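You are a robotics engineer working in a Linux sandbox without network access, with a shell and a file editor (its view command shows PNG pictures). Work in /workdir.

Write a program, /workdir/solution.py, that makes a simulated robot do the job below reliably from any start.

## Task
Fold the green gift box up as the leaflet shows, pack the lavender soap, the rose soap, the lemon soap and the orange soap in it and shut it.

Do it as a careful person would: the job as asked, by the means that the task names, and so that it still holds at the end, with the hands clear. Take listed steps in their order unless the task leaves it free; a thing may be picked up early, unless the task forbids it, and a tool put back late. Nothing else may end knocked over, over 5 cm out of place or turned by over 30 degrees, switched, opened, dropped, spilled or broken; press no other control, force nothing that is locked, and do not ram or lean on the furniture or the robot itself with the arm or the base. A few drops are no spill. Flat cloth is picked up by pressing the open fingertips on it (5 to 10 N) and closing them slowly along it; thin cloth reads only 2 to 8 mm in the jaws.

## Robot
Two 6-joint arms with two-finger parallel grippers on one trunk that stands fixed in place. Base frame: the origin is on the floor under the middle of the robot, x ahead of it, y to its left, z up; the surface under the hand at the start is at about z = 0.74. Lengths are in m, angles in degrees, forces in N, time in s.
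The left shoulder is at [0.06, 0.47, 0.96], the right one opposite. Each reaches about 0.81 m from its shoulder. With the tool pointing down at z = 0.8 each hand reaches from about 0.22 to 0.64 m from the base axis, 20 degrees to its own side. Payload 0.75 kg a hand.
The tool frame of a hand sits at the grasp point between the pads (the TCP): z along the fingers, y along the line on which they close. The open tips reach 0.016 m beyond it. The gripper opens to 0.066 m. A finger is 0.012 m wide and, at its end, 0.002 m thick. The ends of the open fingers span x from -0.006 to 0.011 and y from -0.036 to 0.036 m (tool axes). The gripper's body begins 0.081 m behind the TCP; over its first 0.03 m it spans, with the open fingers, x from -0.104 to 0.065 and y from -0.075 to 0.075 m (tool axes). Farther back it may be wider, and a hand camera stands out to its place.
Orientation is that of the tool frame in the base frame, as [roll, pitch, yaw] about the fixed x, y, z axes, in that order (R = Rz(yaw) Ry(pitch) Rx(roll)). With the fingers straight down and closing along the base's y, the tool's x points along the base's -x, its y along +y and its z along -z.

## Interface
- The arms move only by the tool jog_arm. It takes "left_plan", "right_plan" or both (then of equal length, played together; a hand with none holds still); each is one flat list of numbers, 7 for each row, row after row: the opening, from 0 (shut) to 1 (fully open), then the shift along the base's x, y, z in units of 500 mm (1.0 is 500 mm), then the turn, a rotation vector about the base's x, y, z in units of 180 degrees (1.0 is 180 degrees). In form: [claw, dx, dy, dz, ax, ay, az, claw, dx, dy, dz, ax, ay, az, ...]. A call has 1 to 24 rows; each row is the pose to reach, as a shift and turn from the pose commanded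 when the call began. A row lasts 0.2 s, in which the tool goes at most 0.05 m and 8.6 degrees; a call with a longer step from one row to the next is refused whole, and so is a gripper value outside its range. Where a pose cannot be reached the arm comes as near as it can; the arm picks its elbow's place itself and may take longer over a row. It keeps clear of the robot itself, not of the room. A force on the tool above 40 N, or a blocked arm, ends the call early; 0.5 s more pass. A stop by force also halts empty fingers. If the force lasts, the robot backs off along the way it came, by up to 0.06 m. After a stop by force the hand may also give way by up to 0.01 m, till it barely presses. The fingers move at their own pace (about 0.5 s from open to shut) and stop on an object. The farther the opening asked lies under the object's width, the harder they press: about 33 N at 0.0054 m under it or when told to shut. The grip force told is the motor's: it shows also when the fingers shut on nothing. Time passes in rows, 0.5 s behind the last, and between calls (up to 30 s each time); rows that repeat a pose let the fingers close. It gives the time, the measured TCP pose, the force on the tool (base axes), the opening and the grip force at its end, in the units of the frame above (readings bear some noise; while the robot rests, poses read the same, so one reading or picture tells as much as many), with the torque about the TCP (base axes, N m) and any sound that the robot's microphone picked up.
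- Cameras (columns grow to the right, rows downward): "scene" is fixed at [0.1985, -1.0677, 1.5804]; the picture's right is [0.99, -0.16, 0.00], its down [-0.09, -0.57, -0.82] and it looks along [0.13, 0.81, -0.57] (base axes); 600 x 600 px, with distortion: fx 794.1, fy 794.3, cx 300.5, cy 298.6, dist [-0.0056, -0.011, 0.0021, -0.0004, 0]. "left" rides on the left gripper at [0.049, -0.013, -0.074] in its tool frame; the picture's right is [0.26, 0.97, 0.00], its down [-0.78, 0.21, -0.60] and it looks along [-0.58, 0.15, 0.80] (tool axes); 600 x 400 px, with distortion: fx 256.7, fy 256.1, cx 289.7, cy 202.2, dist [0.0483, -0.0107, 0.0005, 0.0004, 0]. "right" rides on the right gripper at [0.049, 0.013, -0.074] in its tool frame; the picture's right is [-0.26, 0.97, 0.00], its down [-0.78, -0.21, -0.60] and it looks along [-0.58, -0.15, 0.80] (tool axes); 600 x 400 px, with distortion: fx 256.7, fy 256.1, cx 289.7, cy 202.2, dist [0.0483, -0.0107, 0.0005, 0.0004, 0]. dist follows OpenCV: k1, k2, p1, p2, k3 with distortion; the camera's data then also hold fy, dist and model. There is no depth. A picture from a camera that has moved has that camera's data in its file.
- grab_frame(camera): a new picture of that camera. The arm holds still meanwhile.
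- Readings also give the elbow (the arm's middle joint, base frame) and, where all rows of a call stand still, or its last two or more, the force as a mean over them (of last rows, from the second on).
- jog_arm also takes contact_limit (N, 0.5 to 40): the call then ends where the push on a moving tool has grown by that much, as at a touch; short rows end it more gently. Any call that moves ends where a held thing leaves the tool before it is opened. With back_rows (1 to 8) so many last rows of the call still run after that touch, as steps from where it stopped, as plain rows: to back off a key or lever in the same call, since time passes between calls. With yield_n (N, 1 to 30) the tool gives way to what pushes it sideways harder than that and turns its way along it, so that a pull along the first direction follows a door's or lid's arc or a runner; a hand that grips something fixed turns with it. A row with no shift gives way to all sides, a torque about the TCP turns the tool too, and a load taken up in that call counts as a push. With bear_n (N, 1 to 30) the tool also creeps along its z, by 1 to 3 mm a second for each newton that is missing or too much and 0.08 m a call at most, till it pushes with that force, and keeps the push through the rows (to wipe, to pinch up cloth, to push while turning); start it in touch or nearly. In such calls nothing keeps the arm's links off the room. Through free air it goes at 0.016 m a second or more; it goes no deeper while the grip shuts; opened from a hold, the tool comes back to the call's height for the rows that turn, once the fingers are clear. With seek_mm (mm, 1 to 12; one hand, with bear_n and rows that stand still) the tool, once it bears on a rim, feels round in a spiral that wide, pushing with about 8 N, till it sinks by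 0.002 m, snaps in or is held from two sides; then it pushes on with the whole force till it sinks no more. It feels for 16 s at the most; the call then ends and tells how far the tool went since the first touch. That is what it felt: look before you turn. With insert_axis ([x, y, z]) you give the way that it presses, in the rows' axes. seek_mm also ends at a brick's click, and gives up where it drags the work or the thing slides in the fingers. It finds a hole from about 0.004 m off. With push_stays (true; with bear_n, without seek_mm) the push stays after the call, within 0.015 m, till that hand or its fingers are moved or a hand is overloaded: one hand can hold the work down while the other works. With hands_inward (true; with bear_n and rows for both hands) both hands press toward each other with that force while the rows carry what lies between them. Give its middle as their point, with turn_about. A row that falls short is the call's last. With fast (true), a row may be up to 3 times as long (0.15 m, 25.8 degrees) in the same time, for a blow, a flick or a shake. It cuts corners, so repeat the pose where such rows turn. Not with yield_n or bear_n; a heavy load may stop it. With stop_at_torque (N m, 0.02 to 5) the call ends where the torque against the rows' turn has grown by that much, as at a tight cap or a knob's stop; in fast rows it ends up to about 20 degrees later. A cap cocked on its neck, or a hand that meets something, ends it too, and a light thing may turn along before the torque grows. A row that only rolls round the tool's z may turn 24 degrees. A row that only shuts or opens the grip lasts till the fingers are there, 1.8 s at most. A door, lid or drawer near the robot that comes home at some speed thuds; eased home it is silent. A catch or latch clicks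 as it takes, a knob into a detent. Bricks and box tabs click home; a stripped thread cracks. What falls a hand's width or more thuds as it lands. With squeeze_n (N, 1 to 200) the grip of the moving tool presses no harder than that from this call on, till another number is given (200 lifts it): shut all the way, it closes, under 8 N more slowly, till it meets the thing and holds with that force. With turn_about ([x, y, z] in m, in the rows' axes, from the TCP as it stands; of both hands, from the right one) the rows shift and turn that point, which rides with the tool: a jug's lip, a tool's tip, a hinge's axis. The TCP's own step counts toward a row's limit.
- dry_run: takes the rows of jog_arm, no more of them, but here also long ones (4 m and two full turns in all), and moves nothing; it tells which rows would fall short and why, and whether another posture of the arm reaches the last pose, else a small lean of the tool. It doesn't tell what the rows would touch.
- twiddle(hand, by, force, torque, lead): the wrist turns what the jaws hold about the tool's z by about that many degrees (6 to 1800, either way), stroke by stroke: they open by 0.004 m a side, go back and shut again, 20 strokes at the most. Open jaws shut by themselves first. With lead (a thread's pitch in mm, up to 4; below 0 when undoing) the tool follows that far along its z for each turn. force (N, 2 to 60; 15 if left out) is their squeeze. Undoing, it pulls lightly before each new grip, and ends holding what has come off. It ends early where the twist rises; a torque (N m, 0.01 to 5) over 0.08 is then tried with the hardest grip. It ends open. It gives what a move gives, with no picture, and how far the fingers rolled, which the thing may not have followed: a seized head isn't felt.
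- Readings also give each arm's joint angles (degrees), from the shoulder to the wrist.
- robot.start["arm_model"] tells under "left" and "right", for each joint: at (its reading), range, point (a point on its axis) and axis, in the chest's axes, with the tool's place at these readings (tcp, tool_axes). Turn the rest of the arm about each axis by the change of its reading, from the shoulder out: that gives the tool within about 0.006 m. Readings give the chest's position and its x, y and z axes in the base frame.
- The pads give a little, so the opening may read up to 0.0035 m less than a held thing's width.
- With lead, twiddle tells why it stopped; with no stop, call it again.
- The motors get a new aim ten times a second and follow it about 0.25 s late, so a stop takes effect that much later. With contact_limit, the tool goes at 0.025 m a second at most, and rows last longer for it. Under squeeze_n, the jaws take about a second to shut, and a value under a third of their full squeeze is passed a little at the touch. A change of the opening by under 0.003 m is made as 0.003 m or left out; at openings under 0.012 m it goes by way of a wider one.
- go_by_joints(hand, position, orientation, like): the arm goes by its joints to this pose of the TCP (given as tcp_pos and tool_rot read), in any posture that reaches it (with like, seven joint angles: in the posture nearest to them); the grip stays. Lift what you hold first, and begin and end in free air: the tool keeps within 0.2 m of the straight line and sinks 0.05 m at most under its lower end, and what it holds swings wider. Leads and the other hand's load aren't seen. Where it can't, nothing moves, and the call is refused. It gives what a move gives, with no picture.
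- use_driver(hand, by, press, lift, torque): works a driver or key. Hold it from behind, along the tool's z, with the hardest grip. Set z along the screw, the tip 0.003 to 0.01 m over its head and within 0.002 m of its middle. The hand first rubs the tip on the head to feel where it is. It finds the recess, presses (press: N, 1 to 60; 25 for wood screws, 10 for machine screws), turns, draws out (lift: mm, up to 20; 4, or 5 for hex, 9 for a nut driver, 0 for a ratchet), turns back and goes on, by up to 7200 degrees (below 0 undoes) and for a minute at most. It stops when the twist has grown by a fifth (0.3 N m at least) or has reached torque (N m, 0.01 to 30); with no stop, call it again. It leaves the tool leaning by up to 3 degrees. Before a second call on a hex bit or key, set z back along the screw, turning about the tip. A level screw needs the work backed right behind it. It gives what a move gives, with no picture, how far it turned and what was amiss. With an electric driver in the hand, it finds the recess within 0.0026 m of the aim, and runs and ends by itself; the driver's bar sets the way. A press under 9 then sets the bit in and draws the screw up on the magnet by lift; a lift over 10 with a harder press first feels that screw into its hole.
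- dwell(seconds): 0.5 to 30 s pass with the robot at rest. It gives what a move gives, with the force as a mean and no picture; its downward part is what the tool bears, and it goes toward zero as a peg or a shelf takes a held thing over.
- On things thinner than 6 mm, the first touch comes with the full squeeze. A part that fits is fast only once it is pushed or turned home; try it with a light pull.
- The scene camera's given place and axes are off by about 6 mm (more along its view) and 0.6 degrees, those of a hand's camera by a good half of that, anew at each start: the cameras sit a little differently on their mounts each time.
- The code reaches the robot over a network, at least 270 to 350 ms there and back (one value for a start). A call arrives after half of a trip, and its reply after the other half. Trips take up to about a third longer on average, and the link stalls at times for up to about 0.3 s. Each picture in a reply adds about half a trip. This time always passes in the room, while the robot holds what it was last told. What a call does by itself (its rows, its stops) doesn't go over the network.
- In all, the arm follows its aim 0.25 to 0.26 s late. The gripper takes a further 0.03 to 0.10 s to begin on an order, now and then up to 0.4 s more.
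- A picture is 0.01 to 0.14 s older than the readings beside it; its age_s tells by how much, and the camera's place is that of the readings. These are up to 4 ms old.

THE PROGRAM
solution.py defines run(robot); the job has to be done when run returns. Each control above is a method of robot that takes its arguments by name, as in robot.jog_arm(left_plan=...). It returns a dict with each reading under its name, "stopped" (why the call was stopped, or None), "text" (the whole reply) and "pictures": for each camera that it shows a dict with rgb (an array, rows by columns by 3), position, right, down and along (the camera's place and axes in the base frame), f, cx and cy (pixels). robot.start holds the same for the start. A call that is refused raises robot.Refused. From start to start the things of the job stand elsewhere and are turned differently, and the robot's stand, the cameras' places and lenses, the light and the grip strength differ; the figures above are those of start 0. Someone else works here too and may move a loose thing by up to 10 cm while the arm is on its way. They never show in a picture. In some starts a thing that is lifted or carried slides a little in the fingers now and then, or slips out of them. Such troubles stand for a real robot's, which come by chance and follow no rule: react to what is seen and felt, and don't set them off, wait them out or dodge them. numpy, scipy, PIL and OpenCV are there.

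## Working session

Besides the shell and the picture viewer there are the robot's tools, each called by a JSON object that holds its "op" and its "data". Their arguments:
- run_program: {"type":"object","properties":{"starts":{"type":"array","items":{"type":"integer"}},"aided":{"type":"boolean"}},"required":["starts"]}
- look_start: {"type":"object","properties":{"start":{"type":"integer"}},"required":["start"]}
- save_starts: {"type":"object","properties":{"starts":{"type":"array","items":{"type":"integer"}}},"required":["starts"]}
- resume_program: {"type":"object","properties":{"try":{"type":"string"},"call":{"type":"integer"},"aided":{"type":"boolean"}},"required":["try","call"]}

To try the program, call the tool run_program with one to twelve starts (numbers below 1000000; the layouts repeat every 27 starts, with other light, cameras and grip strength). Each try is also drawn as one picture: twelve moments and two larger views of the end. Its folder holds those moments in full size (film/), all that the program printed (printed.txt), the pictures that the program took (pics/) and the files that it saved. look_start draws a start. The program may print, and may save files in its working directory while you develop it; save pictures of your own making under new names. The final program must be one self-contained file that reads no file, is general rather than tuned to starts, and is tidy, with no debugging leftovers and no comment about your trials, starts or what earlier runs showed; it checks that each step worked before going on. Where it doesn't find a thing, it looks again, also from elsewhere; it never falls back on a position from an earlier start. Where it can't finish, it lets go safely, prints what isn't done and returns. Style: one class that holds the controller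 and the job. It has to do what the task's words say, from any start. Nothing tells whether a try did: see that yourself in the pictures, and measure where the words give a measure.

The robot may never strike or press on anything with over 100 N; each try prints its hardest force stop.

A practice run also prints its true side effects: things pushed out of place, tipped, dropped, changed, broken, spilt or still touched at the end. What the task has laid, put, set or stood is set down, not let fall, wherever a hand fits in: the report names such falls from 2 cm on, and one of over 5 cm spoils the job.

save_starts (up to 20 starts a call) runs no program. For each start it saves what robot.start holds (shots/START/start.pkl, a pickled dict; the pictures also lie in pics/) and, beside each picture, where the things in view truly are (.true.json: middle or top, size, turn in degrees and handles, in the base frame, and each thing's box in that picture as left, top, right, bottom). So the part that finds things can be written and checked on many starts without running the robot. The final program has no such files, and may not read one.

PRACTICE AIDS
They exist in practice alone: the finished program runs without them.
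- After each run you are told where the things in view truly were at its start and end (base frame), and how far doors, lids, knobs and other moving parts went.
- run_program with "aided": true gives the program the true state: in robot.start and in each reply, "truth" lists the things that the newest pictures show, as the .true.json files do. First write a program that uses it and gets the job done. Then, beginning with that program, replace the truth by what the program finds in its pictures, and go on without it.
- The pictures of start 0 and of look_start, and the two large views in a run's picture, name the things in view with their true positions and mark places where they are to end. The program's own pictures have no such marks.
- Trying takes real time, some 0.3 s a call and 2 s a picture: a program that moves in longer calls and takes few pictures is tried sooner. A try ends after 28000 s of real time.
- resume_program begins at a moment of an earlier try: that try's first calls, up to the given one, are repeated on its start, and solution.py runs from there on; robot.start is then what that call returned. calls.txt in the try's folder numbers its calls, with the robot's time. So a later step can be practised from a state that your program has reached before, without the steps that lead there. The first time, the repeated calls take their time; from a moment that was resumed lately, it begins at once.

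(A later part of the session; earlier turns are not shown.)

```bash
cd /workdir; ls; ls src dev runs | head -150; wc -l src/*
```

```text
__pycache__
dev
dev_ctx6_first_success
pics
runs
shots
solution.py
src
start0
dev:
P.npy
a1.py
a2.py
a3.py
aid.py
ba.py
base.py
build.sh
c1.py
c2.py
cal.json
cal.py
cand.pkl
check.py
e1.py
e2.py
e3.py
e4.py
ed.py
f1.py
fake.py
flat.py
geo.py
half.json
id.py
id2.py
job.py
k.py
k2.py
kin.py
last.sh
lay.py
lib.py
m0.png
m1.png
m2.png
mont.py
motion.py
o1.py
opt.py
ov.py
p1.py
q1.py
q2.py
q3.py
rs.sh
s.sh
s1.py
s2.py
see.py
src_ctx10_start
src_ctx9_pinchwings
strip.py
sum.py
t1.py
true_pose.json
util.py
v.png
v2.png
w1.py
x.py
x1.py
xb.py

runs:
003_start24
004_start0
004_start4
004_start7
005_start0
006_start7
007_start7
008_start7
009_start7
010_start7
011_start7
012_start7
013_start7
014_start7
015_start7
016_start7
017_start7
018_start7
019_start7
020_start7
021_start7
022_start22
022_start7
023_start7
024_start0
025_start0
025_start7
026_start0
027_start7
028_start7
029_start7
030_start7
031_start7
032_start7
033_start7
034_start7
035_start7
036_start7
037_start7
038_start7
039_start7
040_start7
041_start7
042_start7
043_start7
044_start7
045_start7
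046_start7
047_start7
048_start7
049_start7
050_start7
051_start7
052_start7
053_start7
054_start13
054_start14
054_start19
054_start24
054_start26
054_start5
055_start13
055_start19
055_start24
055_start26
055_start5
055_start7
056_start13
057_start19
058_start13
058_start19
058_start24
058_start26
058_start5
058_start7
059_start0
059_start14
059_start20
059_start24
059_start3
059_start9
060_start0
060_start14
060_start24
  155 src/a_head.py
  184 src/b_motion.py
  275 src/c_see.py
  343 src/d_hands.py
  319 src/e_fold.py
   70 src/f_job.py
   87 src/z_aid.py
 1433 total
```

```bash
cd /workdir; cat src/a_head.py src/b_motion.py
```

```text
"""Folds the green gift box from its flat blank, packs the four soaps and shuts it. Lengths are in mm, angles in degrees."""
import itertools
import re
from functools import partial

import cv2
import numpy as np
from scipy import ndimage
from scipy.linalg import block_diag
from scipy.spatial import cKDTree
from scipy.spatial.distance import cdist
from scipy.spatial.transform import Rotation

HANDS = ("left", "right")
OTHER = {"left": "right", "right": "left"}
SHOULDER = {"left": np.array([60, 470, 960.0]), "right": np.array([60, -470, 960.0])}
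JOINTS = [0, 1, 3, 4, 5, 6]
STIFFNESS = np.array([3, 2.8, 6.5, 1.0, 0.9, 0.2])
TABLE = 740.0
OPEN = 66.0
TRIES = 8
UP = np.array([0, 0, 1.0])
DOWN = np.diag([-1.0, 1.0, -1.0])

# What is estimated from the pictures: the box's x, y and yaw, the errors of the joints' readings and of the cameras' mounts.
BOX = slice(0, 3)
OFFSET = {"left": slice(3, 9), "right": slice(9, 15), "scene": slice(0, 0)}
MOUNT = {"left": slice(15, 21), "right": slice(21, 27), "scene": slice(27, 33)}
SPREAD = np.r_[1, 1, 1, [1, 1, 1, 2.5, 2.5, 1.5] * 2, [2.5, 2.5, 2.5, 0.3, 0.3, 0.3] * 2, 5, 5, 8, 0.5, 0.5, 0.5]

# Where the hands look down from: x, y, height, heading and lean. The low places serve while the blank lies flat.
LOOKOUTS = ({"left": (320, 240, 240, -60, -5), "right": (330, -170, 240, 60, 0)},
            {"left": (330, 60, 250, -15, -10), "right": (400, -350, 250, 0, -10)},
            {"left": (400, 300, 260, -50, -10), "right": (340, -80, 260, 10, -10)})
LOW_LOOKOUTS = ({"left": (380, 330, 130, -85, 25), "right": (380, -20, 130, 85, 5)},
                {"left": (380, 80, 130, 55, 5), "right": (330, -220, 130, 40, 25)},
                {"left": (320, 320, 200, 85, -15), "right": (320, 50, 130, -80, -15)})

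# Each soap's colour, as the logarithms of its red and blue against its green, and its place in the box.
SOAPS = {"lavender": (0.18 + 0.41j, (36, 31)), "rose": (0.30 + 0.08j, (-36, 31)),
         "lemon": (0.07 - 0.61j, (36, -23)), "orange": (0.38 - 0.52j, (-36, -23))}

# For the panels that are folded over on the table, by the way they point: the hand that lifts one, with its heading and
# lean; the other hand's distance from the crease, its leans and its force; and where the pinned panel is to lie.
STANCES = {(1, 0): ("left", -90, 22, 103, (-12, -19, 21), 20, (355, 30)),
           (-1, 0): ("right", 90, 20, 103, (42, 0, -21), 16, (405, 20)),
           (0, 1): ("left", 0, 5, 115, (0, -25, 15), 18, (365, 60))}

# How far the tray is rocked back while its lid lies on the table; where it is packed and shut, and with how much slack.
ROCKED = 43
PACKING = (360, -35, 8), (14, 20, 6)

# The states in which the front wall, the back wall and the lid may be found after work on them.
FRONT_GUESSES = [dict(zip(("front wall", "wall top", "inner wall"), angles))
                 for angles in ((90, 90, 90), (53, 30, 5), (52, 43, 66), (15, 15, 0), (0, 0, 0))]
BACK_GUESSES = [{"base": base, "back wall": wall} for base, wall in ((38, 38), (0, 38), (0, 5))]
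LID_GUESSES = [{"back wall": wall, "lid": lid, "lid flap": flap} for wall, lid, flap in ((90, 90, 88), (85, 75, 70), (60, 50, 55), (45, 10, 50))]


def sin(degrees):
    return np.sin(np.radians(degrees))


def cos(degrees):
    return np.cos(np.radians(degrees))


def bearing(vector):
    return np.degrees(np.arctan2(vector[1], vector[0]))


def rot(vector):
    """Rotation matrix of a rotation vector in radians."""
    return cv2.Rodrigues(np.asarray(vector, float))[0]


def log(matrix):
    """Rotation vector, in radians, of a rotation matrix."""
    return Rotation.from_matrix(matrix).as_rotvec()


def yawed(degrees):
    return rot([0, 0, np.radians(degrees)])


def mirrored(half):
    return half + [(-u, v) for u, v in half[::-1]]


def make_panels():
    """The blank, in mm about the middle of its base: parent, hinge point, way out from it, outline."""
    panels = {
        "base": (None, (0, 76.5), (0, -1), mirrored([(86.5, -76.5), (86.5, 76.5)])),
        "front wall": ("base", (0, -76.5), (0, -1), mirrored([(86.5, -124.75), (86.5, -76.5)])),
        "wall top": ("front wall", (0, -124.75), (0, -1), mirrored([(84, -131.5), (84.3, -124.75)])),
        "inner wall": ("wall top", (0, -131.5), (0, -1), mirrored([(81.2, -178), (84, -131.5)])),
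        "back wall": ("base", (0, 76.5), (0, 1), mirrored([(86, 76.5), (86, 124.75)])),
        "lid": ("back wall", (0, 124.75), (0, 1), mirrored([(82.5, 124.75), (82, 267.7)])),
        "lid flap": ("lid", (0, 267.7), (0, 1), mirrored([(76.5, 267.7), (65.2, 307.4)]))}
    for name, sign in (("left", -1), ("right", 1)):
        for part, parent, hinge, way, outline in (
                ("side", "base", (86.5, 0), (1, 0), [(86.5, -73.2), (135, -73.2), (135, 73.2), (86.5, 73.2)]),
                ("front ear", name + " side", (111, -73.2), (0, -1),
                 [(89.5, -73.2), (89.5, -133.4), (123.2, -133.5), (133.2, -113.2), (133, -73.2)]),
                ("back ear", name + " side", (111, 73.2), (0, 1),
                 [(89.5, 73.2), (132.7, 73.2), (132.8, 109.1), (122.6, 129.2), (89.5, 129.3)]),
                ("tab", "inner wall", (47, -178), (0, -1), [(29, -178), (32, -181), (62, -181), (65, -178)]),
                ("lid wing", "lid", (82, 205), (1, 0),
                 [(82, 131.9), (90.3, 133.6), (100.9, 141.1), (112.5, 157.3), (121.8, 175.5), (121.6, 245.8), (82, 260.9)])):
            hinge, way, *outline = [(sign * u, v) for u, v in [hinge, way] + outline[::sign]]
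            panels[f"{name} {part}"] = (parent, hinge, way, outline)
    return panels


PANELS = make_panels()


def folded(angles):
    """Turn and shift of each panel's middle plane in the box's frame, for the given crease angles. The base's own angle
    is how far it is rocked up on its back edge."""
    places = {}
    for name, (parent, hinge, way, _) in PANELS.items():
        frame, shift = places[parent] if parent else (np.eye(3), 1.5 * UP)
        turn = rot(np.array([way[1], -way[0], 0]) * np.radians(angles.get(name, 0)))
        pivot = np.array([*hinge, 0])
        places[name] = (frame @ turn, shift + frame @ (pivot - turn @ pivot))
    return places


def make_slabs():
    """For each panel: the planes that bound it, points along its edges with their directions, and the same for the
    middles of its cut faces."""
    slabs = {}
    for name, (*_, outline) in PANELS.items():
        corners = np.c_[outline, np.zeros(len(outline))]
        sides = np.roll(corners, -1, 0) - corners
        lengths = np.linalg.norm(sides, axis=1)
        normals = np.cross(sides / lengths[:, None], [0, 0, 1])
        normals *= np.sign(np.sum(normals * (corners - corners.mean(0)), 1))[:, None]
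        planes = np.vstack([np.c_[normals, np.sum(normals * corners, 1)], [0, 0, 1, 1.5], [0, 0, -1, 1.5]])
        rim = [(*(corner + side * share + [0, 0, face]), *(side / length))
               for corner, side, length in zip(corners, sides, lengths) for face in (-1.5, 1.5)
               for share in (np.arange(int(length / 3) + 1) + 0.5) / (int(length / 3) + 1)]
        rim = np.array(rim)
        cuts = rim[rim[:, 2] > 0] * [1, 1, 0, 1, 1, 1]
        for other, (parent, hinge, way, _) in PANELS.items():
            if parent and name in (other, parent):
                cuts = cuts[np.abs((cuts[:, :2] - hinge) @ way) > 0.1]
        slabs[name] = planes, rim, cuts
    return slabs


SLABS = make_slabs()


class GiftBoxPacker:
    """The arms' controller, the reading of the pictures, and the job.

    A pose is a TCP, the tool's axes and an opening. The box's own frame lies in the middle of its base, with its first
    axis toward the right side and its second toward the lid."""

    def __init__(self, robot):
        self.robot, self.reading = robot, robot.start
        self.chain, self.aim, self.bias, self.push = {}, {}, {}, {}
        self.opening, self.goal, self.force, self.strain = {}, {}, {}, {}
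        for hand in HANDS:
            model = robot.start["arm_model"][hand]
            chest, axes = SHOULDER[hand] * UP, np.array(model["axis"])[JOINTS]
            self.chain[hand] = dict(
                zero=np.radians(np.array(model["at"])[JOINTS]),
                points=np.array(model["point"])[JOINTS] * 1000 + chest,
                axes=axes / np.linalg.norm(axes, axis=1)[:, None],
                tcp=np.array(model["tcp"]) * 1000 + chest,
                frame=rot(log(np.array(model["tool_axes"]).T)),
                limits=np.radians(np.array(model["range"])[JOINTS]))
            self.aim[hand], self.goal[hand] = self.joints(hand), self.joints(hand)
            self.bias[hand], self.push[hand], self.strain[hand] = np.zeros((3, 6))
            self.force[hand], self.opening[hand] = np.zeros(3), self.width(hand)
        self.white = {camera: self.cast(picture) for camera, picture in robot.start["pictures"].items()}
        self.state, self.doubt = np.zeros(len(SPREAD)), np.diag(SPREAD ** 2)
        self.angles, self.locked = dict.fromkeys(PANELS, 0.0), set()
        self.views, self.soaps, self.carried = [], {}, None
        self.clicked = self.calibrated = False

    # ---------------------------------------------------------------- the arms

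    def joints(self, hand):
        return np.radians(np.array(self.reading[hand + "_joint angles"])[JOINTS])

    def width(self, hand):
        return self.reading[hand + "_width"] * 1000

    def offset(self, hand):
        return np.radians(self.state[OFFSET[hand]])

    def forward(self, hand, q):
        """TCP, tool axes and Jacobian of an arm at the joint angles q."""
        chain = self.chain[hand]
        frame, shift, axes, points = np.eye(3), np.zeros(3), [], []
        for axis, point, angle in zip(chain["axes"], chain["points"], q - chain["zero"]):
            axes.append(frame @ axis)
            points.append(frame @ point + shift)
            turn = rot(axis * angle)
            shift = shift + frame @ (point - turn @ point)
            frame = frame @ turn
        tcp = frame @ chain["tcp"] + shift
        axes = np.array(axes)
        return tcp, frame @ chain["frame"], np.vstack([np.cross(axes, tcp - points).T, axes.T])

    def inverse(self, hand, tcp, frame, q):
        """Joint angles near q that give a pose."""
        weight = np.array([1, 1, 1, 200, 200, 200.0])
        for _ in range(40):
            at, axes, jacobian = self.forward(hand, q)
            error = np.r_[tcp - at, log(frame @ axes.T)] * weight
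            if np.abs(error).max() < 0.01:
                return q
            jacobian = jacobian * weight[:, None]
            step = np.linalg.solve(jacobian.T @ jacobian + np.eye(6), jacobian.T @ error)
            q = np.clip(q + step * min(1, 0.3 / np.abs(step).max()), *self.chain[hand]["limits"].T)
        raise RuntimeError(f"the {hand} hand does not reach {tcp.round()}")

    def stretch(self, hand, pose):
        """How far a pose takes the wrist from the shoulder."""
        return np.linalg.norm(pose[0] - 200 * pose[1][:, 2] - SHOULDER[hand])

    def reaches(self, hand, pose):
        """Whether a pose leaves the wrist well within reach, and clear of the trunk."""
        return pose[0][0] - 200 * pose[1][0, 2] > 250 and 240 < self.stretch(hand, pose) < 590

    def tool(self, hand):
        """The pose that a hand is in."""
        return (*self.forward(hand, self.joints(hand) + self.offset(hand))[:2], self.opening[hand])

    def target(self, hand):
        """The pose that a hand was sent to."""
        return (*self.forward(hand, self.goal[hand] + self.offset(hand))[:2], self.opening[hand])

    def tip(self, hand, finger=0):
        tcp, frame, _ = self.tool(hand)
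        return tcp + frame @ [3.5, finger * self.width(hand) / 2, 16]

    def trace(self, hand, way, pace):
        """Joint readings and openings, row by row, along straight legs through the given poses."""
        (tcp, frame, opening), q, rows = self.target(hand), self.goal[hand] + self.offset(hand), []
        for to, axes, width in way:
            turn = log(axes @ frame.T)
            count = int(np.ceil(max(np.linalg.norm(to - tcp) / pace, np.degrees(np.linalg.norm(turn)) / min(6, pace / 3), 1e-3)))
            for k in np.arange(1, count + 1) / count:
                q = self.inverse(hand, tcp + k * (to - tcp), rot(k * turn) @ frame, q)
                rows.append((q - self.offset(hand), opening + k * (width - opening)))
            tcp, frame, opening = to, axes, width
        return rows

    def move(self, ways, pace=22.0, free=(), forces=None, **options):
        """Takes the hands through poses, pace mm a row, while what their fingertips push with changes to the given
        forces. From the hands that are free of any contact it learns how far their joints lag."""
        forces = forces or {}
        plans = {hand: [(self.goal[hand], self.opening[hand])] for hand in forces}
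        plans.update({hand: self.trace(hand, way, pace) for hand, way in ways.items()})
        change = {hand: forces.get(hand, self.force[hand]) - self.force[hand] for hand in plans}
        count = max(max(len(plans[hand]), int(np.linalg.norm(change[hand]) / 4) + 1) for hand in plans)
        last, steps = {hand: (self.aim[hand], self.opening[hand]) for hand in plans}, []
        for k in range(count):
            step = {hand: self.lead(hand, *rows[min(k, len(rows) - 1)], self.force[hand] + change[hand] / count)
                    for hand, rows in plans.items()}
            parts = 1
            for hand in plans:
                (a, axes, _), (b, turned, _) = self.forward(hand, last[hand][0]), self.forward(hand, step[hand][0])
                parts = int(np.ceil(max(parts, np.linalg.norm(b - a) / 45, np.degrees(np.linalg.norm(log(turned @ axes.T))) / 7.5)))
            for share in np.arange(1, parts + 1) / parts:
                steps.append({hand: [a + share * (b - a) for a, b in zip(last[hand], step[hand])] for hand in plans})
            last = step
        for first in range(0, len(steps), 24):
            self.play(steps[first:first + 24], options)
        for hand in free:
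            self.bias[hand] += 0.2 * (self.joints(hand) - self.goal[hand]) * (np.abs(self.push[hand]) == 1)

    def go(self, hand, *way, pace=8, free=False, force=None, **options):
        """Moves one hand."""
        self.move({hand: way}, pace, [hand] if free else [], None if force is None else {hand: force}, **options)

    def lead(self, hand, goal, opening, force):
        """The aim that takes the soft joints to a goal against the arm's weight, their friction and a force."""
        _, axes, jacobian = self.forward(hand, goal)
        lever = (np.cross(jacobian[3:].T, 130 * axes[:, 2])[:, 2] - jacobian[2]) / 1000
        torque = (jacobian[:3].T + np.cross(jacobian[3:].T, 16 * axes[:, 2])) @ force / 1000
        sag = np.array([0, -0.2, 0.35, -0.03, 0.03, 0]) + lever * [0, 3.4, 0, 6.3, 4, 0]
        band = np.array([0.18, 0.33 + 1.9 * abs(lever[1] - torque[1] / 25), 0.45, 0.17, 0.26, 0.17])
        band *= 1 + 0.02 * np.linalg.norm(force)
        strain = torque / STIFFNESS
        step = np.degrees(goal - self.goal[hand]) + strain - self.strain[hand]
        self.push[hand] = np.clip(self.push[hand] + step / 0.15, -1, 1)
        self.goal[hand], self.opening[hand], self.force[hand], self.strain[hand] = goal, opening, force, strain
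        return goal - self.bias[hand] + np.radians(strain - sag + band * self.push[hand]), opening

    def call(self, control, **arguments):
        try:
            self.reading = control(**arguments)
        except self.robot.Refused as refusal:
            raise RuntimeError(str(refusal)) from refusal
        self.clicked |= "click" in str(self.reading.get("heard"))

    def play(self, steps, options):
        """Sends rows of joint aims and openings. Where they are cut short, it goes on from where the hands are."""
        arguments = {}
        for hand in steps[0]:
            tcp, frame, _ = self.forward(hand, self.aim[hand])
            flat = []
            for aim, opening in (step[hand] for step in steps):
                to, axes, _ = self.forward(hand, aim)
                flat += [min(max(opening / OPEN, 0), 1), *((to - tcp) / 500), *(log(axes @ frame.T) / np.pi)]
            arguments[hand + "_plan"] = [float(value) for value in flat]
        self.call(self.robot.jog_arm, **arguments, **options)
        why = self.reading["stopped"] or ("a row fell short" if "short" in self.reading["text"] else "")
        row = re.search(r"row (\d+)", why)
        for hand, (aim, opening) in steps[min(int(row.group(1)), len(steps)) - 1 if row else -1].items():
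            self.aim[hand] = aim
            if why:
                self.goal[hand], self.strain[hand], self.push[hand] = self.joints(hand), np.zeros(6), np.zeros(6)
                resting, _ = self.lead(hand, self.joints(hand), opening, np.zeros(3))
                if hand in why or OTHER[hand] not in why:
                    self.aim[hand] = resting
        if why:
            raise RuntimeError(why)

    def anchor(self, hand, pose):
        """Goes to a pose by the joints; the commanded pose is exactly known from then on."""
        tcp, frame, _ = pose
        aim = self.inverse(hand, tcp, frame, self.chain[hand]["zero"])
        self.call(self.robot.go_by_joints, hand=hand, position=(tcp / 1000).tolist(), like=np.insert(np.degrees(aim), 2, 0).tolist(),
                  orientation=Rotation.from_matrix(frame).as_euler("xyz", degrees=True).tolist())
        self.aim[hand] = aim
        self.goal[hand], self.push[hand] = self.joints(hand), np.zeros(6)
        self.force[hand], self.strain[hand] = np.zeros(3), np.zeros(6)

    def wait(self, seconds):
        self.call(self.robot.dwell, seconds=seconds)
```

```bash
cd /workdir; cat src/c_see.py
```

```text
    # ---------------------------------------------------------------- the pictures

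    @property
    def box(self):
        return self.state[BOX]

    def world(self, points, box=None):
        x, y, yaw = self.box if box is None else box
        return np.asarray(points, float) @ yawed(yaw).T + [x, y, TABLE]

    def local(self, points):
        return (np.asarray(points, float) - [*self.box[:2], TABLE]) @ yawed(self.box[2])

    def cast(self, picture):
        """A camera's colour cast, from a picture that shows mostly the table."""
        pixels = picture["rgb"][picture["rgb"].max(2) < 253].astype(float)
        logs = np.log(pixels[pixels.min(1) >= np.percentile(pixels.min(1), 85)] + 8)
        return np.median(logs - logs[:, 1:2], 0)

    def grab(self, camera):
        """A new picture with what is needed of it: its tints, where it shows card or bare table, and the card's edges."""
        picture = self.robot.grab_frame(camera=camera)["pictures"][camera]
        image = cv2.GaussianBlur(picture["rgb"].astype(np.float32), (0, 0), 0.8)
        logs, light, peak = np.log(image + 8), image.min(2), image.max(2)
        level, tint = np.percentile(light, 93), logs - logs[..., 1:2] - self.white[camera]
        green = ndimage.binary_opening((tint[..., 0] < -0.3) & (tint[..., 2] < -0.1), np.ones((3, 3)))
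        bare = (np.abs(tint).max(2) < 0.13) & (light > 0.4 * level) | (peak > 250) & (light > 200)
        view = dict(camera=camera, picture=picture, green=green, bare=bare, place=np.array(picture["position"]) * 1000,
                    tint=(tint[..., 0] + 1j * tint[..., 2]) * (peak > 0.3 * level),
                    axes=rot(log(np.c_[picture["right"], picture["down"], picture["along"]])),
                    joints=self.joints(camera) if camera in HANDS else None)
        slope = np.dstack([cv2.Sobel(image[..., 0], cv2.CV_32F, *order) for order in ((1, 0), (0, 1))]) / 8
        steep = np.linalg.norm(slope, axis=2)
        y, x = np.nonzero(ndimage.binary_dilation(green, iterations=4) & (steep > 4))
        at, normal = np.c_[x, y], slope[y, x] / steep[y, x, None]

        def beside(field, distance):
            return ndimage.map_coordinates(field.astype(np.float32), (at + distance * normal).T[::-1], order=1)

        before, here, after = beside(steep, -1), steep[y, x], beside(steep, 1)
        keep = (here > before) & (here >= after) & (beside(bare, 4) > 0.6) & (beside(green, -4) > 0.6)
        edges = (at + normal * (0.5 * (before - after) / (before - 2 * here + after - 1e-6))[:, None])[keep]
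        step = len(edges) // 500 + 1
        view["edges"], view["normals"] = self.rays(view, edges[::step])[:, :2] * picture["f"], normal[keep][::step]
        brown = (tint[..., 0] - 1.7 * tint[..., 2] > 0.4) & (tint[..., 0] > -0.2) & (image[..., 0] > 0.15 * level)
        brown &= ~ndimage.maximum_filter(ndimage.minimum_filter(brown, 11), 19) & ndimage.maximum_filter(green, 11)
        cuts = np.argwhere(brown)[:, ::-1]
        view["cuts"] = self.rays(view, cuts[::len(cuts) // 300 + 1])[:, :2] * picture["f"]
        return view

    def rays(self, view, pixels):
        picture = view["picture"]
        lens = np.array([[picture["f"], 0, picture["cx"]], [0, picture["fy"], picture["cy"]], [0, 0, 1]])
        if not len(pixels):
            return np.zeros((0, 3))
        flat = cv2.undistortPoints(np.asarray(pixels, float)[:, None], lens, np.array(picture["dist"], float))[:, 0]
        return np.c_[flat, np.ones(len(flat))]

    def camera(self, view, state):
        """Where the camera of a view truly was, and its axes."""
        mount = state[MOUNT[view["camera"]]]
        place, axes = view["place"] + view["axes"] @ mount[:3], view["axes"] @ rot(np.radians(mount[3:]))
        if view["joints"] is not None:
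            tcp, frame, _ = self.forward(view["camera"], view["joints"])
            true_tcp, true_frame, _ = self.forward(view["camera"], view["joints"] + np.radians(state[OFFSET[view["camera"]]]))
            turn = true_frame @ frame.T
            place, axes = true_tcp + turn @ (place - tcp), turn @ axes
        return place, axes

    def sample(self, view, field, points):
        """A field's values where a picture shows the given points, and zero where it does not."""
        (place, axes), picture = self.camera(view, self.state), view["picture"]
        x, y, z = np.moveaxis((points - place) @ axes, -1, 0)
        z = np.maximum(z, 1)
        square = np.minimum((x * x + y * y) / (z * z), 3)
        scale = picture["f"] * (1 + square * (picture["dist"][0] + square * picture["dist"][1])) / z
        rows, columns = y * scale + picture["cy"] + 1.5, x * scale + picture["cx"] + 1.5
        return np.pad(field, 1)[np.clip(rows, 0, field.shape[0] + 1).astype(int), np.clip(columns, 0, field.shape[1] + 1).astype(int)]

    def seen_from(self, view, state, angles):
        """Each panel's turn and shift in the camera's frame."""
        place, axes = self.camera(view, state)
        turn, shift = axes.T @ yawed(state[2]), axes.T @ ([*state[:2], TABLE] - place)
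        return {name: (turn @ frame, turn @ origin + shift) for name, (frame, origin) in folded(angles).items()}

    def depths(self, panels, rays):
        """How far ahead each of a camera's rays meets the first panel."""
        first = np.full(len(rays), np.inf)
        for name, (frame, shift) in panels.items():
            planes = SLABS[name][0]
            normals = planes[:, :3] @ frame.T
            rate = normals @ rays.T
            depth = (planes[:, 3] + normals @ shift)[:, None] / (rate + 1e-12)
            enter, leave = np.where(rate < 0, depth, 0).max(0), np.where(rate < 0, np.inf, depth).min(0)
            first = np.minimum(first, np.where(enter < leave, enter, np.inf))
        return first

    def moved(self, panels, owners, points):
        frames, shifts = (np.array(part)[owners] for part in zip(*panels.values()))
        return np.einsum("nij,nj->ni", frames, points) + shifts

    def lines(self, view, panels, kind):
        """The panels' outline (kind 1) or cut faces (kind 2) as a camera would see them: owner, point, pixel, normal."""
        focus = view["picture"]["f"]
        owners = np.concatenate([np.full(len(SLABS[name][kind]), k) for k, name in enumerate(panels)])
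        rim = np.vstack([SLABS[name][kind] for name in panels])
        points, ways = self.moved(panels, owners, rim[:, :3]), self.moved(panels, owners, rim[:, :3] + rim[:, 3:])
        keep = points[:, 2] > 0.45 * np.linalg.norm(points, axis=1)
        owners, rim, points, ways = owners[keep], rim[keep], points[keep], ways[keep]
        rays = points / points[:, 2:]
        normals = np.cross(ways / ways[:, 2:] - rays, UP)
        normals /= np.linalg.norm(normals, axis=1)[:, None] + 1e-12
        if kind == 1:
            ahead, behind = (self.depths(panels, rays + normals * sign * 0.25 / focus) < np.inf for sign in (1, -1))
            normals[ahead] *= -1
            keep = ahead != behind
        else:
            keep = self.depths(panels, rays) > points[:, 2] - 2
        return owners[keep], rim[keep, :3], rays[keep, :2] * focus, normals[keep, :2]

    def matches(self, view, panels, scale):
        """Pairs the edges and cut faces in a picture with the nearest ones of the panels."""
        found = []
        for kind, seen, facing, worth in ((1, view["edges"], view["normals"], 1), (2, view["cuts"], 0 * view["cuts"], 0.4)):
            owners, points, pixels, normals = self.lines(view, panels, kind)
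            if len(pixels) and len(seen):
                stretch = (15 + 2 * scale) * (kind == 1)
                apart, nearest = cKDTree(np.c_[pixels, stretch * normals]).query(np.c_[seen, stretch * facing])
                found.append((seen, owners[nearest], points[nearest], normals[nearest],
                              worth * (apart < 10 + 3 * scale), np.full(len(seen), scale + 2.0 * (kind == 2))))
        return [np.concatenate(part) for part in zip(*found)]

    def fit(self, views, angles, loose, doubt):
        """Fits the state and the loose creases, each with its spread, to the outlines seen."""
        size = len(self.state)
        prior = np.r_[self.state, [angles[name] for name in loose]]
        trust = block_diag(np.linalg.inv(doubt), np.diag(np.array(list(loose.values()), float) ** -2))
        values, indices = prior.copy(), np.arange(len(prior))

        def creases(trial):
            return {**angles, **dict(zip(loose, trial[size:]))}

        for scale in np.repeat((25, 12, 6, 3, 1.5, 1, 1), 2):
            known, pull = trust.copy(), trust @ (prior - values)
            for view in views:
                matches = self.matches(view, self.seen_from(view, values, creases(values)), scale)
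                if not matches:
                    continue
                seen, owners, points, normals, worth, width = matches

                def miss(trial):
                    at = self.moved(self.seen_from(view, trial, creases(trial)), owners, points)
                    return np.sum((seen - at[:, :2] / at[:, 2:] * view["picture"]["f"]) * normals, 1)

                error, slopes = miss(values), np.zeros((len(seen), len(values)))
                for k in np.r_[indices[BOX], indices[MOUNT[view["camera"]]], indices[OFFSET[view["camera"]]], indices[size:]]:
                    slopes[:, k] = (error - miss(values + 0.02 * (indices == k))) / 0.02
                weight = worth / (1 + (error / width) ** 2) ** 2 / (12 * min(scale, 3) ** 2)
                known += slopes.T @ (slopes * weight[:, None])
                pull += slopes.T @ (error * weight)
            values += np.linalg.solve(known, pull)
        return values[:size], np.linalg.inv(known)[:size, :size], creases(values)

    def misfit(self, views, state, angles):
        """The share of the card's pixels that a state and crease angles do not explain. Green things apart from the
        box and white things inside it do not count."""
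        wrong = total = 40
        for view in views:
            y, x = np.mgrid[:view["green"].shape[0]:5, :view["green"].shape[1]:5].reshape(2, -1)
            covered = self.depths(self.seen_from(view, state, angles), self.rays(view, np.c_[x, y])) < np.inf
            for mask, right in ((view["green"], covered), (view["bare"], ~covered)):
                patch = ndimage.label(mask)[0][y, x]
                share = np.bincount(patch, right) / np.maximum(np.bincount(patch), 1)
                amiss = np.sum((patch > 0) & (share[patch] > 0.1) & ~right)
                wrong, total = wrong + amiss, total + amiss
            total += np.sum(covered & view["green"][y, x])
        return wrong / total

    def stray(self, views, state, angles):
        """The share of the cut faces in pictures that lie where the box would have none."""
        apart = [cdist(view["cuts"], self.lines(view, self.seen_from(view, state, angles), 2)[2]).min(1, initial=99) for view in views]
        return np.mean(np.r_[np.concatenate(apart), [0] * 30] > 4)

    def explain(self, views, guesses, moved, limit):
        """Fits the box to pictures, starting from each guess of some creases in turn, and takes the best fit over if it
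        is good enough."""
        doubt = self.doubt + np.diag(np.r_[moved, moved, moved / 4, [0.05] * 12, [0] * 18] ** 2)
        loose = {name: 6 for name, angle in self.angles.items() if abs(angle) > 3 and name not in self.locked}
        fits = [self.fit(views, {**self.angles, **guess}, {**loose, **dict.fromkeys(guess, 12)}, doubt) for guess in guesses or [{}]]
        misfits = [self.misfit(views, state, angles) for state, _, angles in fits]
        self.note(misfits=misfits, fits=fits)
        if min(misfits) < limit:
            scores = [misfit + 0.06 * self.stray(views, state, angles) + 3e-5 * sum(abs(angles[name] - self.angles[name]) for name in PANELS)
                      for misfit, (state, _, angles) in zip(misfits, fits)]
            self.state, self.doubt, self.angles = fits[np.argmin(scores)]
            self.angles["base"] *= self.angles["base"] > 12
        return min(misfits) < limit

    def look(self, hand, guesses=(), moved=6):
        """Measures the box from near by with a hand's camera."""
        if not self.explain([self.grab(hand)], guesses, moved, 0.25):
            raise RuntimeError("the box is not as it was")

    def search(self, views):
        """Puts the box where on the table its panels cover the most card and the least bare table."""
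        points = []
        for name, (frame, shift) in folded(self.angles).items():
            rim = SLABS[name][1][::16, :3]
            points.extend((0.85 * rim + 0.15 * rim.mean(0)) @ frame.T + shift)
        grid, best = np.mgrid[200:620:10, -160:380:10, :1].reshape(3, -1).T, -np.inf
        for yaw in range(-70, 71, 5):
            cloud = self.world(points, (0, 0, yaw)) + grid[:, None]
            score = sum(self.sample(view, view["green"].astype(int) - view["bare"], cloud).sum(1) for view in views)
            if score.max() > best:
                best, self.box[:] = score.max(), (*grid[score.argmax(), :2], yaw)

    def learn(self, miss, noise):
        """Corrects the state by a measurement, given as what any state misses it by. Wild ones are left out."""
        error = miss(self.state)
        slopes = np.array([error - miss(self.state + 0.02 * unit) for unit in np.eye(len(self.state))]).T / 0.02
        trust = np.linalg.inv(slopes @ self.doubt @ slopes.T + noise ** 2 * np.eye(len(error)))
        self.note(learnt=(error, trust))
        if error @ trust @ error < 25:
            gain = self.doubt @ slopes.T @ trust
            self.state, self.doubt = self.state + gain @ error, self.doubt - gain @ slopes @ self.doubt

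    def feel(self, hand, height):
        """Takes in that the lowest corner of a hand's fingers rests on a surface."""
        corners = np.array([(x, sign * (self.width(hand) / 2 + 2), 16) for x in (-1, 8) for sign in (1, -1)])

        def miss(state):
            tcp, frame, _ = self.forward(hand, self.joints(hand) + np.radians(state[OFFSET[hand]]))
            return np.array([TABLE + height - tcp[2] - (corners @ frame[2]).min()])
        self.learn(miss, 1)

    def sight_fingers(self, hand, views):
        """Takes in where a hand's camera sees the corners of its open fingertips."""
        view = next(view for view in views if view["camera"] == hand)
        light = np.max([other["picture"]["rgb"].max(2) for other in views if other["camera"] == hand], 0)
        light, picture = cv2.GaussianBlur(light.astype(np.float32), (0, 0), 0.8), view["picture"]
        for sign in (1, -1):
            def ray(state):
                tcp, frame, _ = self.forward(hand, view["joints"] + np.radians(state[OFFSET[hand]]))
                place, axes = self.camera(view, state)
                point = (tcp + frame @ [8.3, sign * 33.7, 16] - place) @ axes
                return point[:2] / point[2]
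            x, y = (ray(self.state) * picture["f"] + [picture["cx"] - 35, picture["cy"] - 35]).astype(int)
            patch = light[y:y + 70, x:x + 70]
            dark = np.argwhere(ndimage.binary_opening(patch < 1.3 * np.percentile(patch, 10) + 12))[:, ::-1] + [x, y]
            ahead = dark @ [-sign * (1 if (sign < 0) == (hand == "left") else 0.3), -1]
            seen = self.rays(view, [dark[np.argsort(-ahead)[:3]].mean(0)])[0, :2]
            self.learn(lambda state: (seen - ray(state)) * picture["f"], 1.5)

    def soaps_in(self, view, floor=0):
        """The x, y and yaw of each soap that a picture shows whole: two ends of its colour that span its size."""
        (place, axes), found = self.camera(view, self.state), {}
        for name, (colour, _) in SOAPS.items():
            ratio = view["tint"] / colour
            patches = ndimage.label(ndimage.binary_opening((ratio.real > 0.5) & (np.abs(np.angle(ratio, deg=True)) < 15)))[0]
            sizes, ends, best = np.bincount(patches.ravel()), [], 7
            for label in [label for label in np.argsort(-sizes)[:9] if label and sizes[label] > 25]:
                rays = self.rays(view, np.argwhere(patches == label)[:, ::-1]) @ axes.T
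                if rays[:, 2].max() < -0.3:
                    ends.append((place + rays * (TABLE + floor + 9 - place[2]) / rays[:, 2:])[:, :2].astype(np.float32))
            for one, other in itertools.combinations(ends, 2):
                centre, size, yaw = cv2.minAreaRect(np.vstack([one, other]))
                between = yawed(yaw)[:2, :2].T @ (one.mean(0) - other.mean(0))
                if abs(between[1]) > abs(between[0]):
                    size, between, yaw = size[::-1], between[::-1], yaw + 90
                flanks = np.abs(yawed(yaw)[:2, :2].T @ (centre - place[:2])) * 18 / (place[2] - TABLE - floor - 9)
                miss = np.abs(size - 0.85 * flanks - (59, 39)).max()
                if miss < best and 40 < abs(between[0]) < 58 and abs(between[1]) < 5:
                    best, found[name] = miss, np.array([*centre, (yaw + 90) % 180 - 90])
        return found
```

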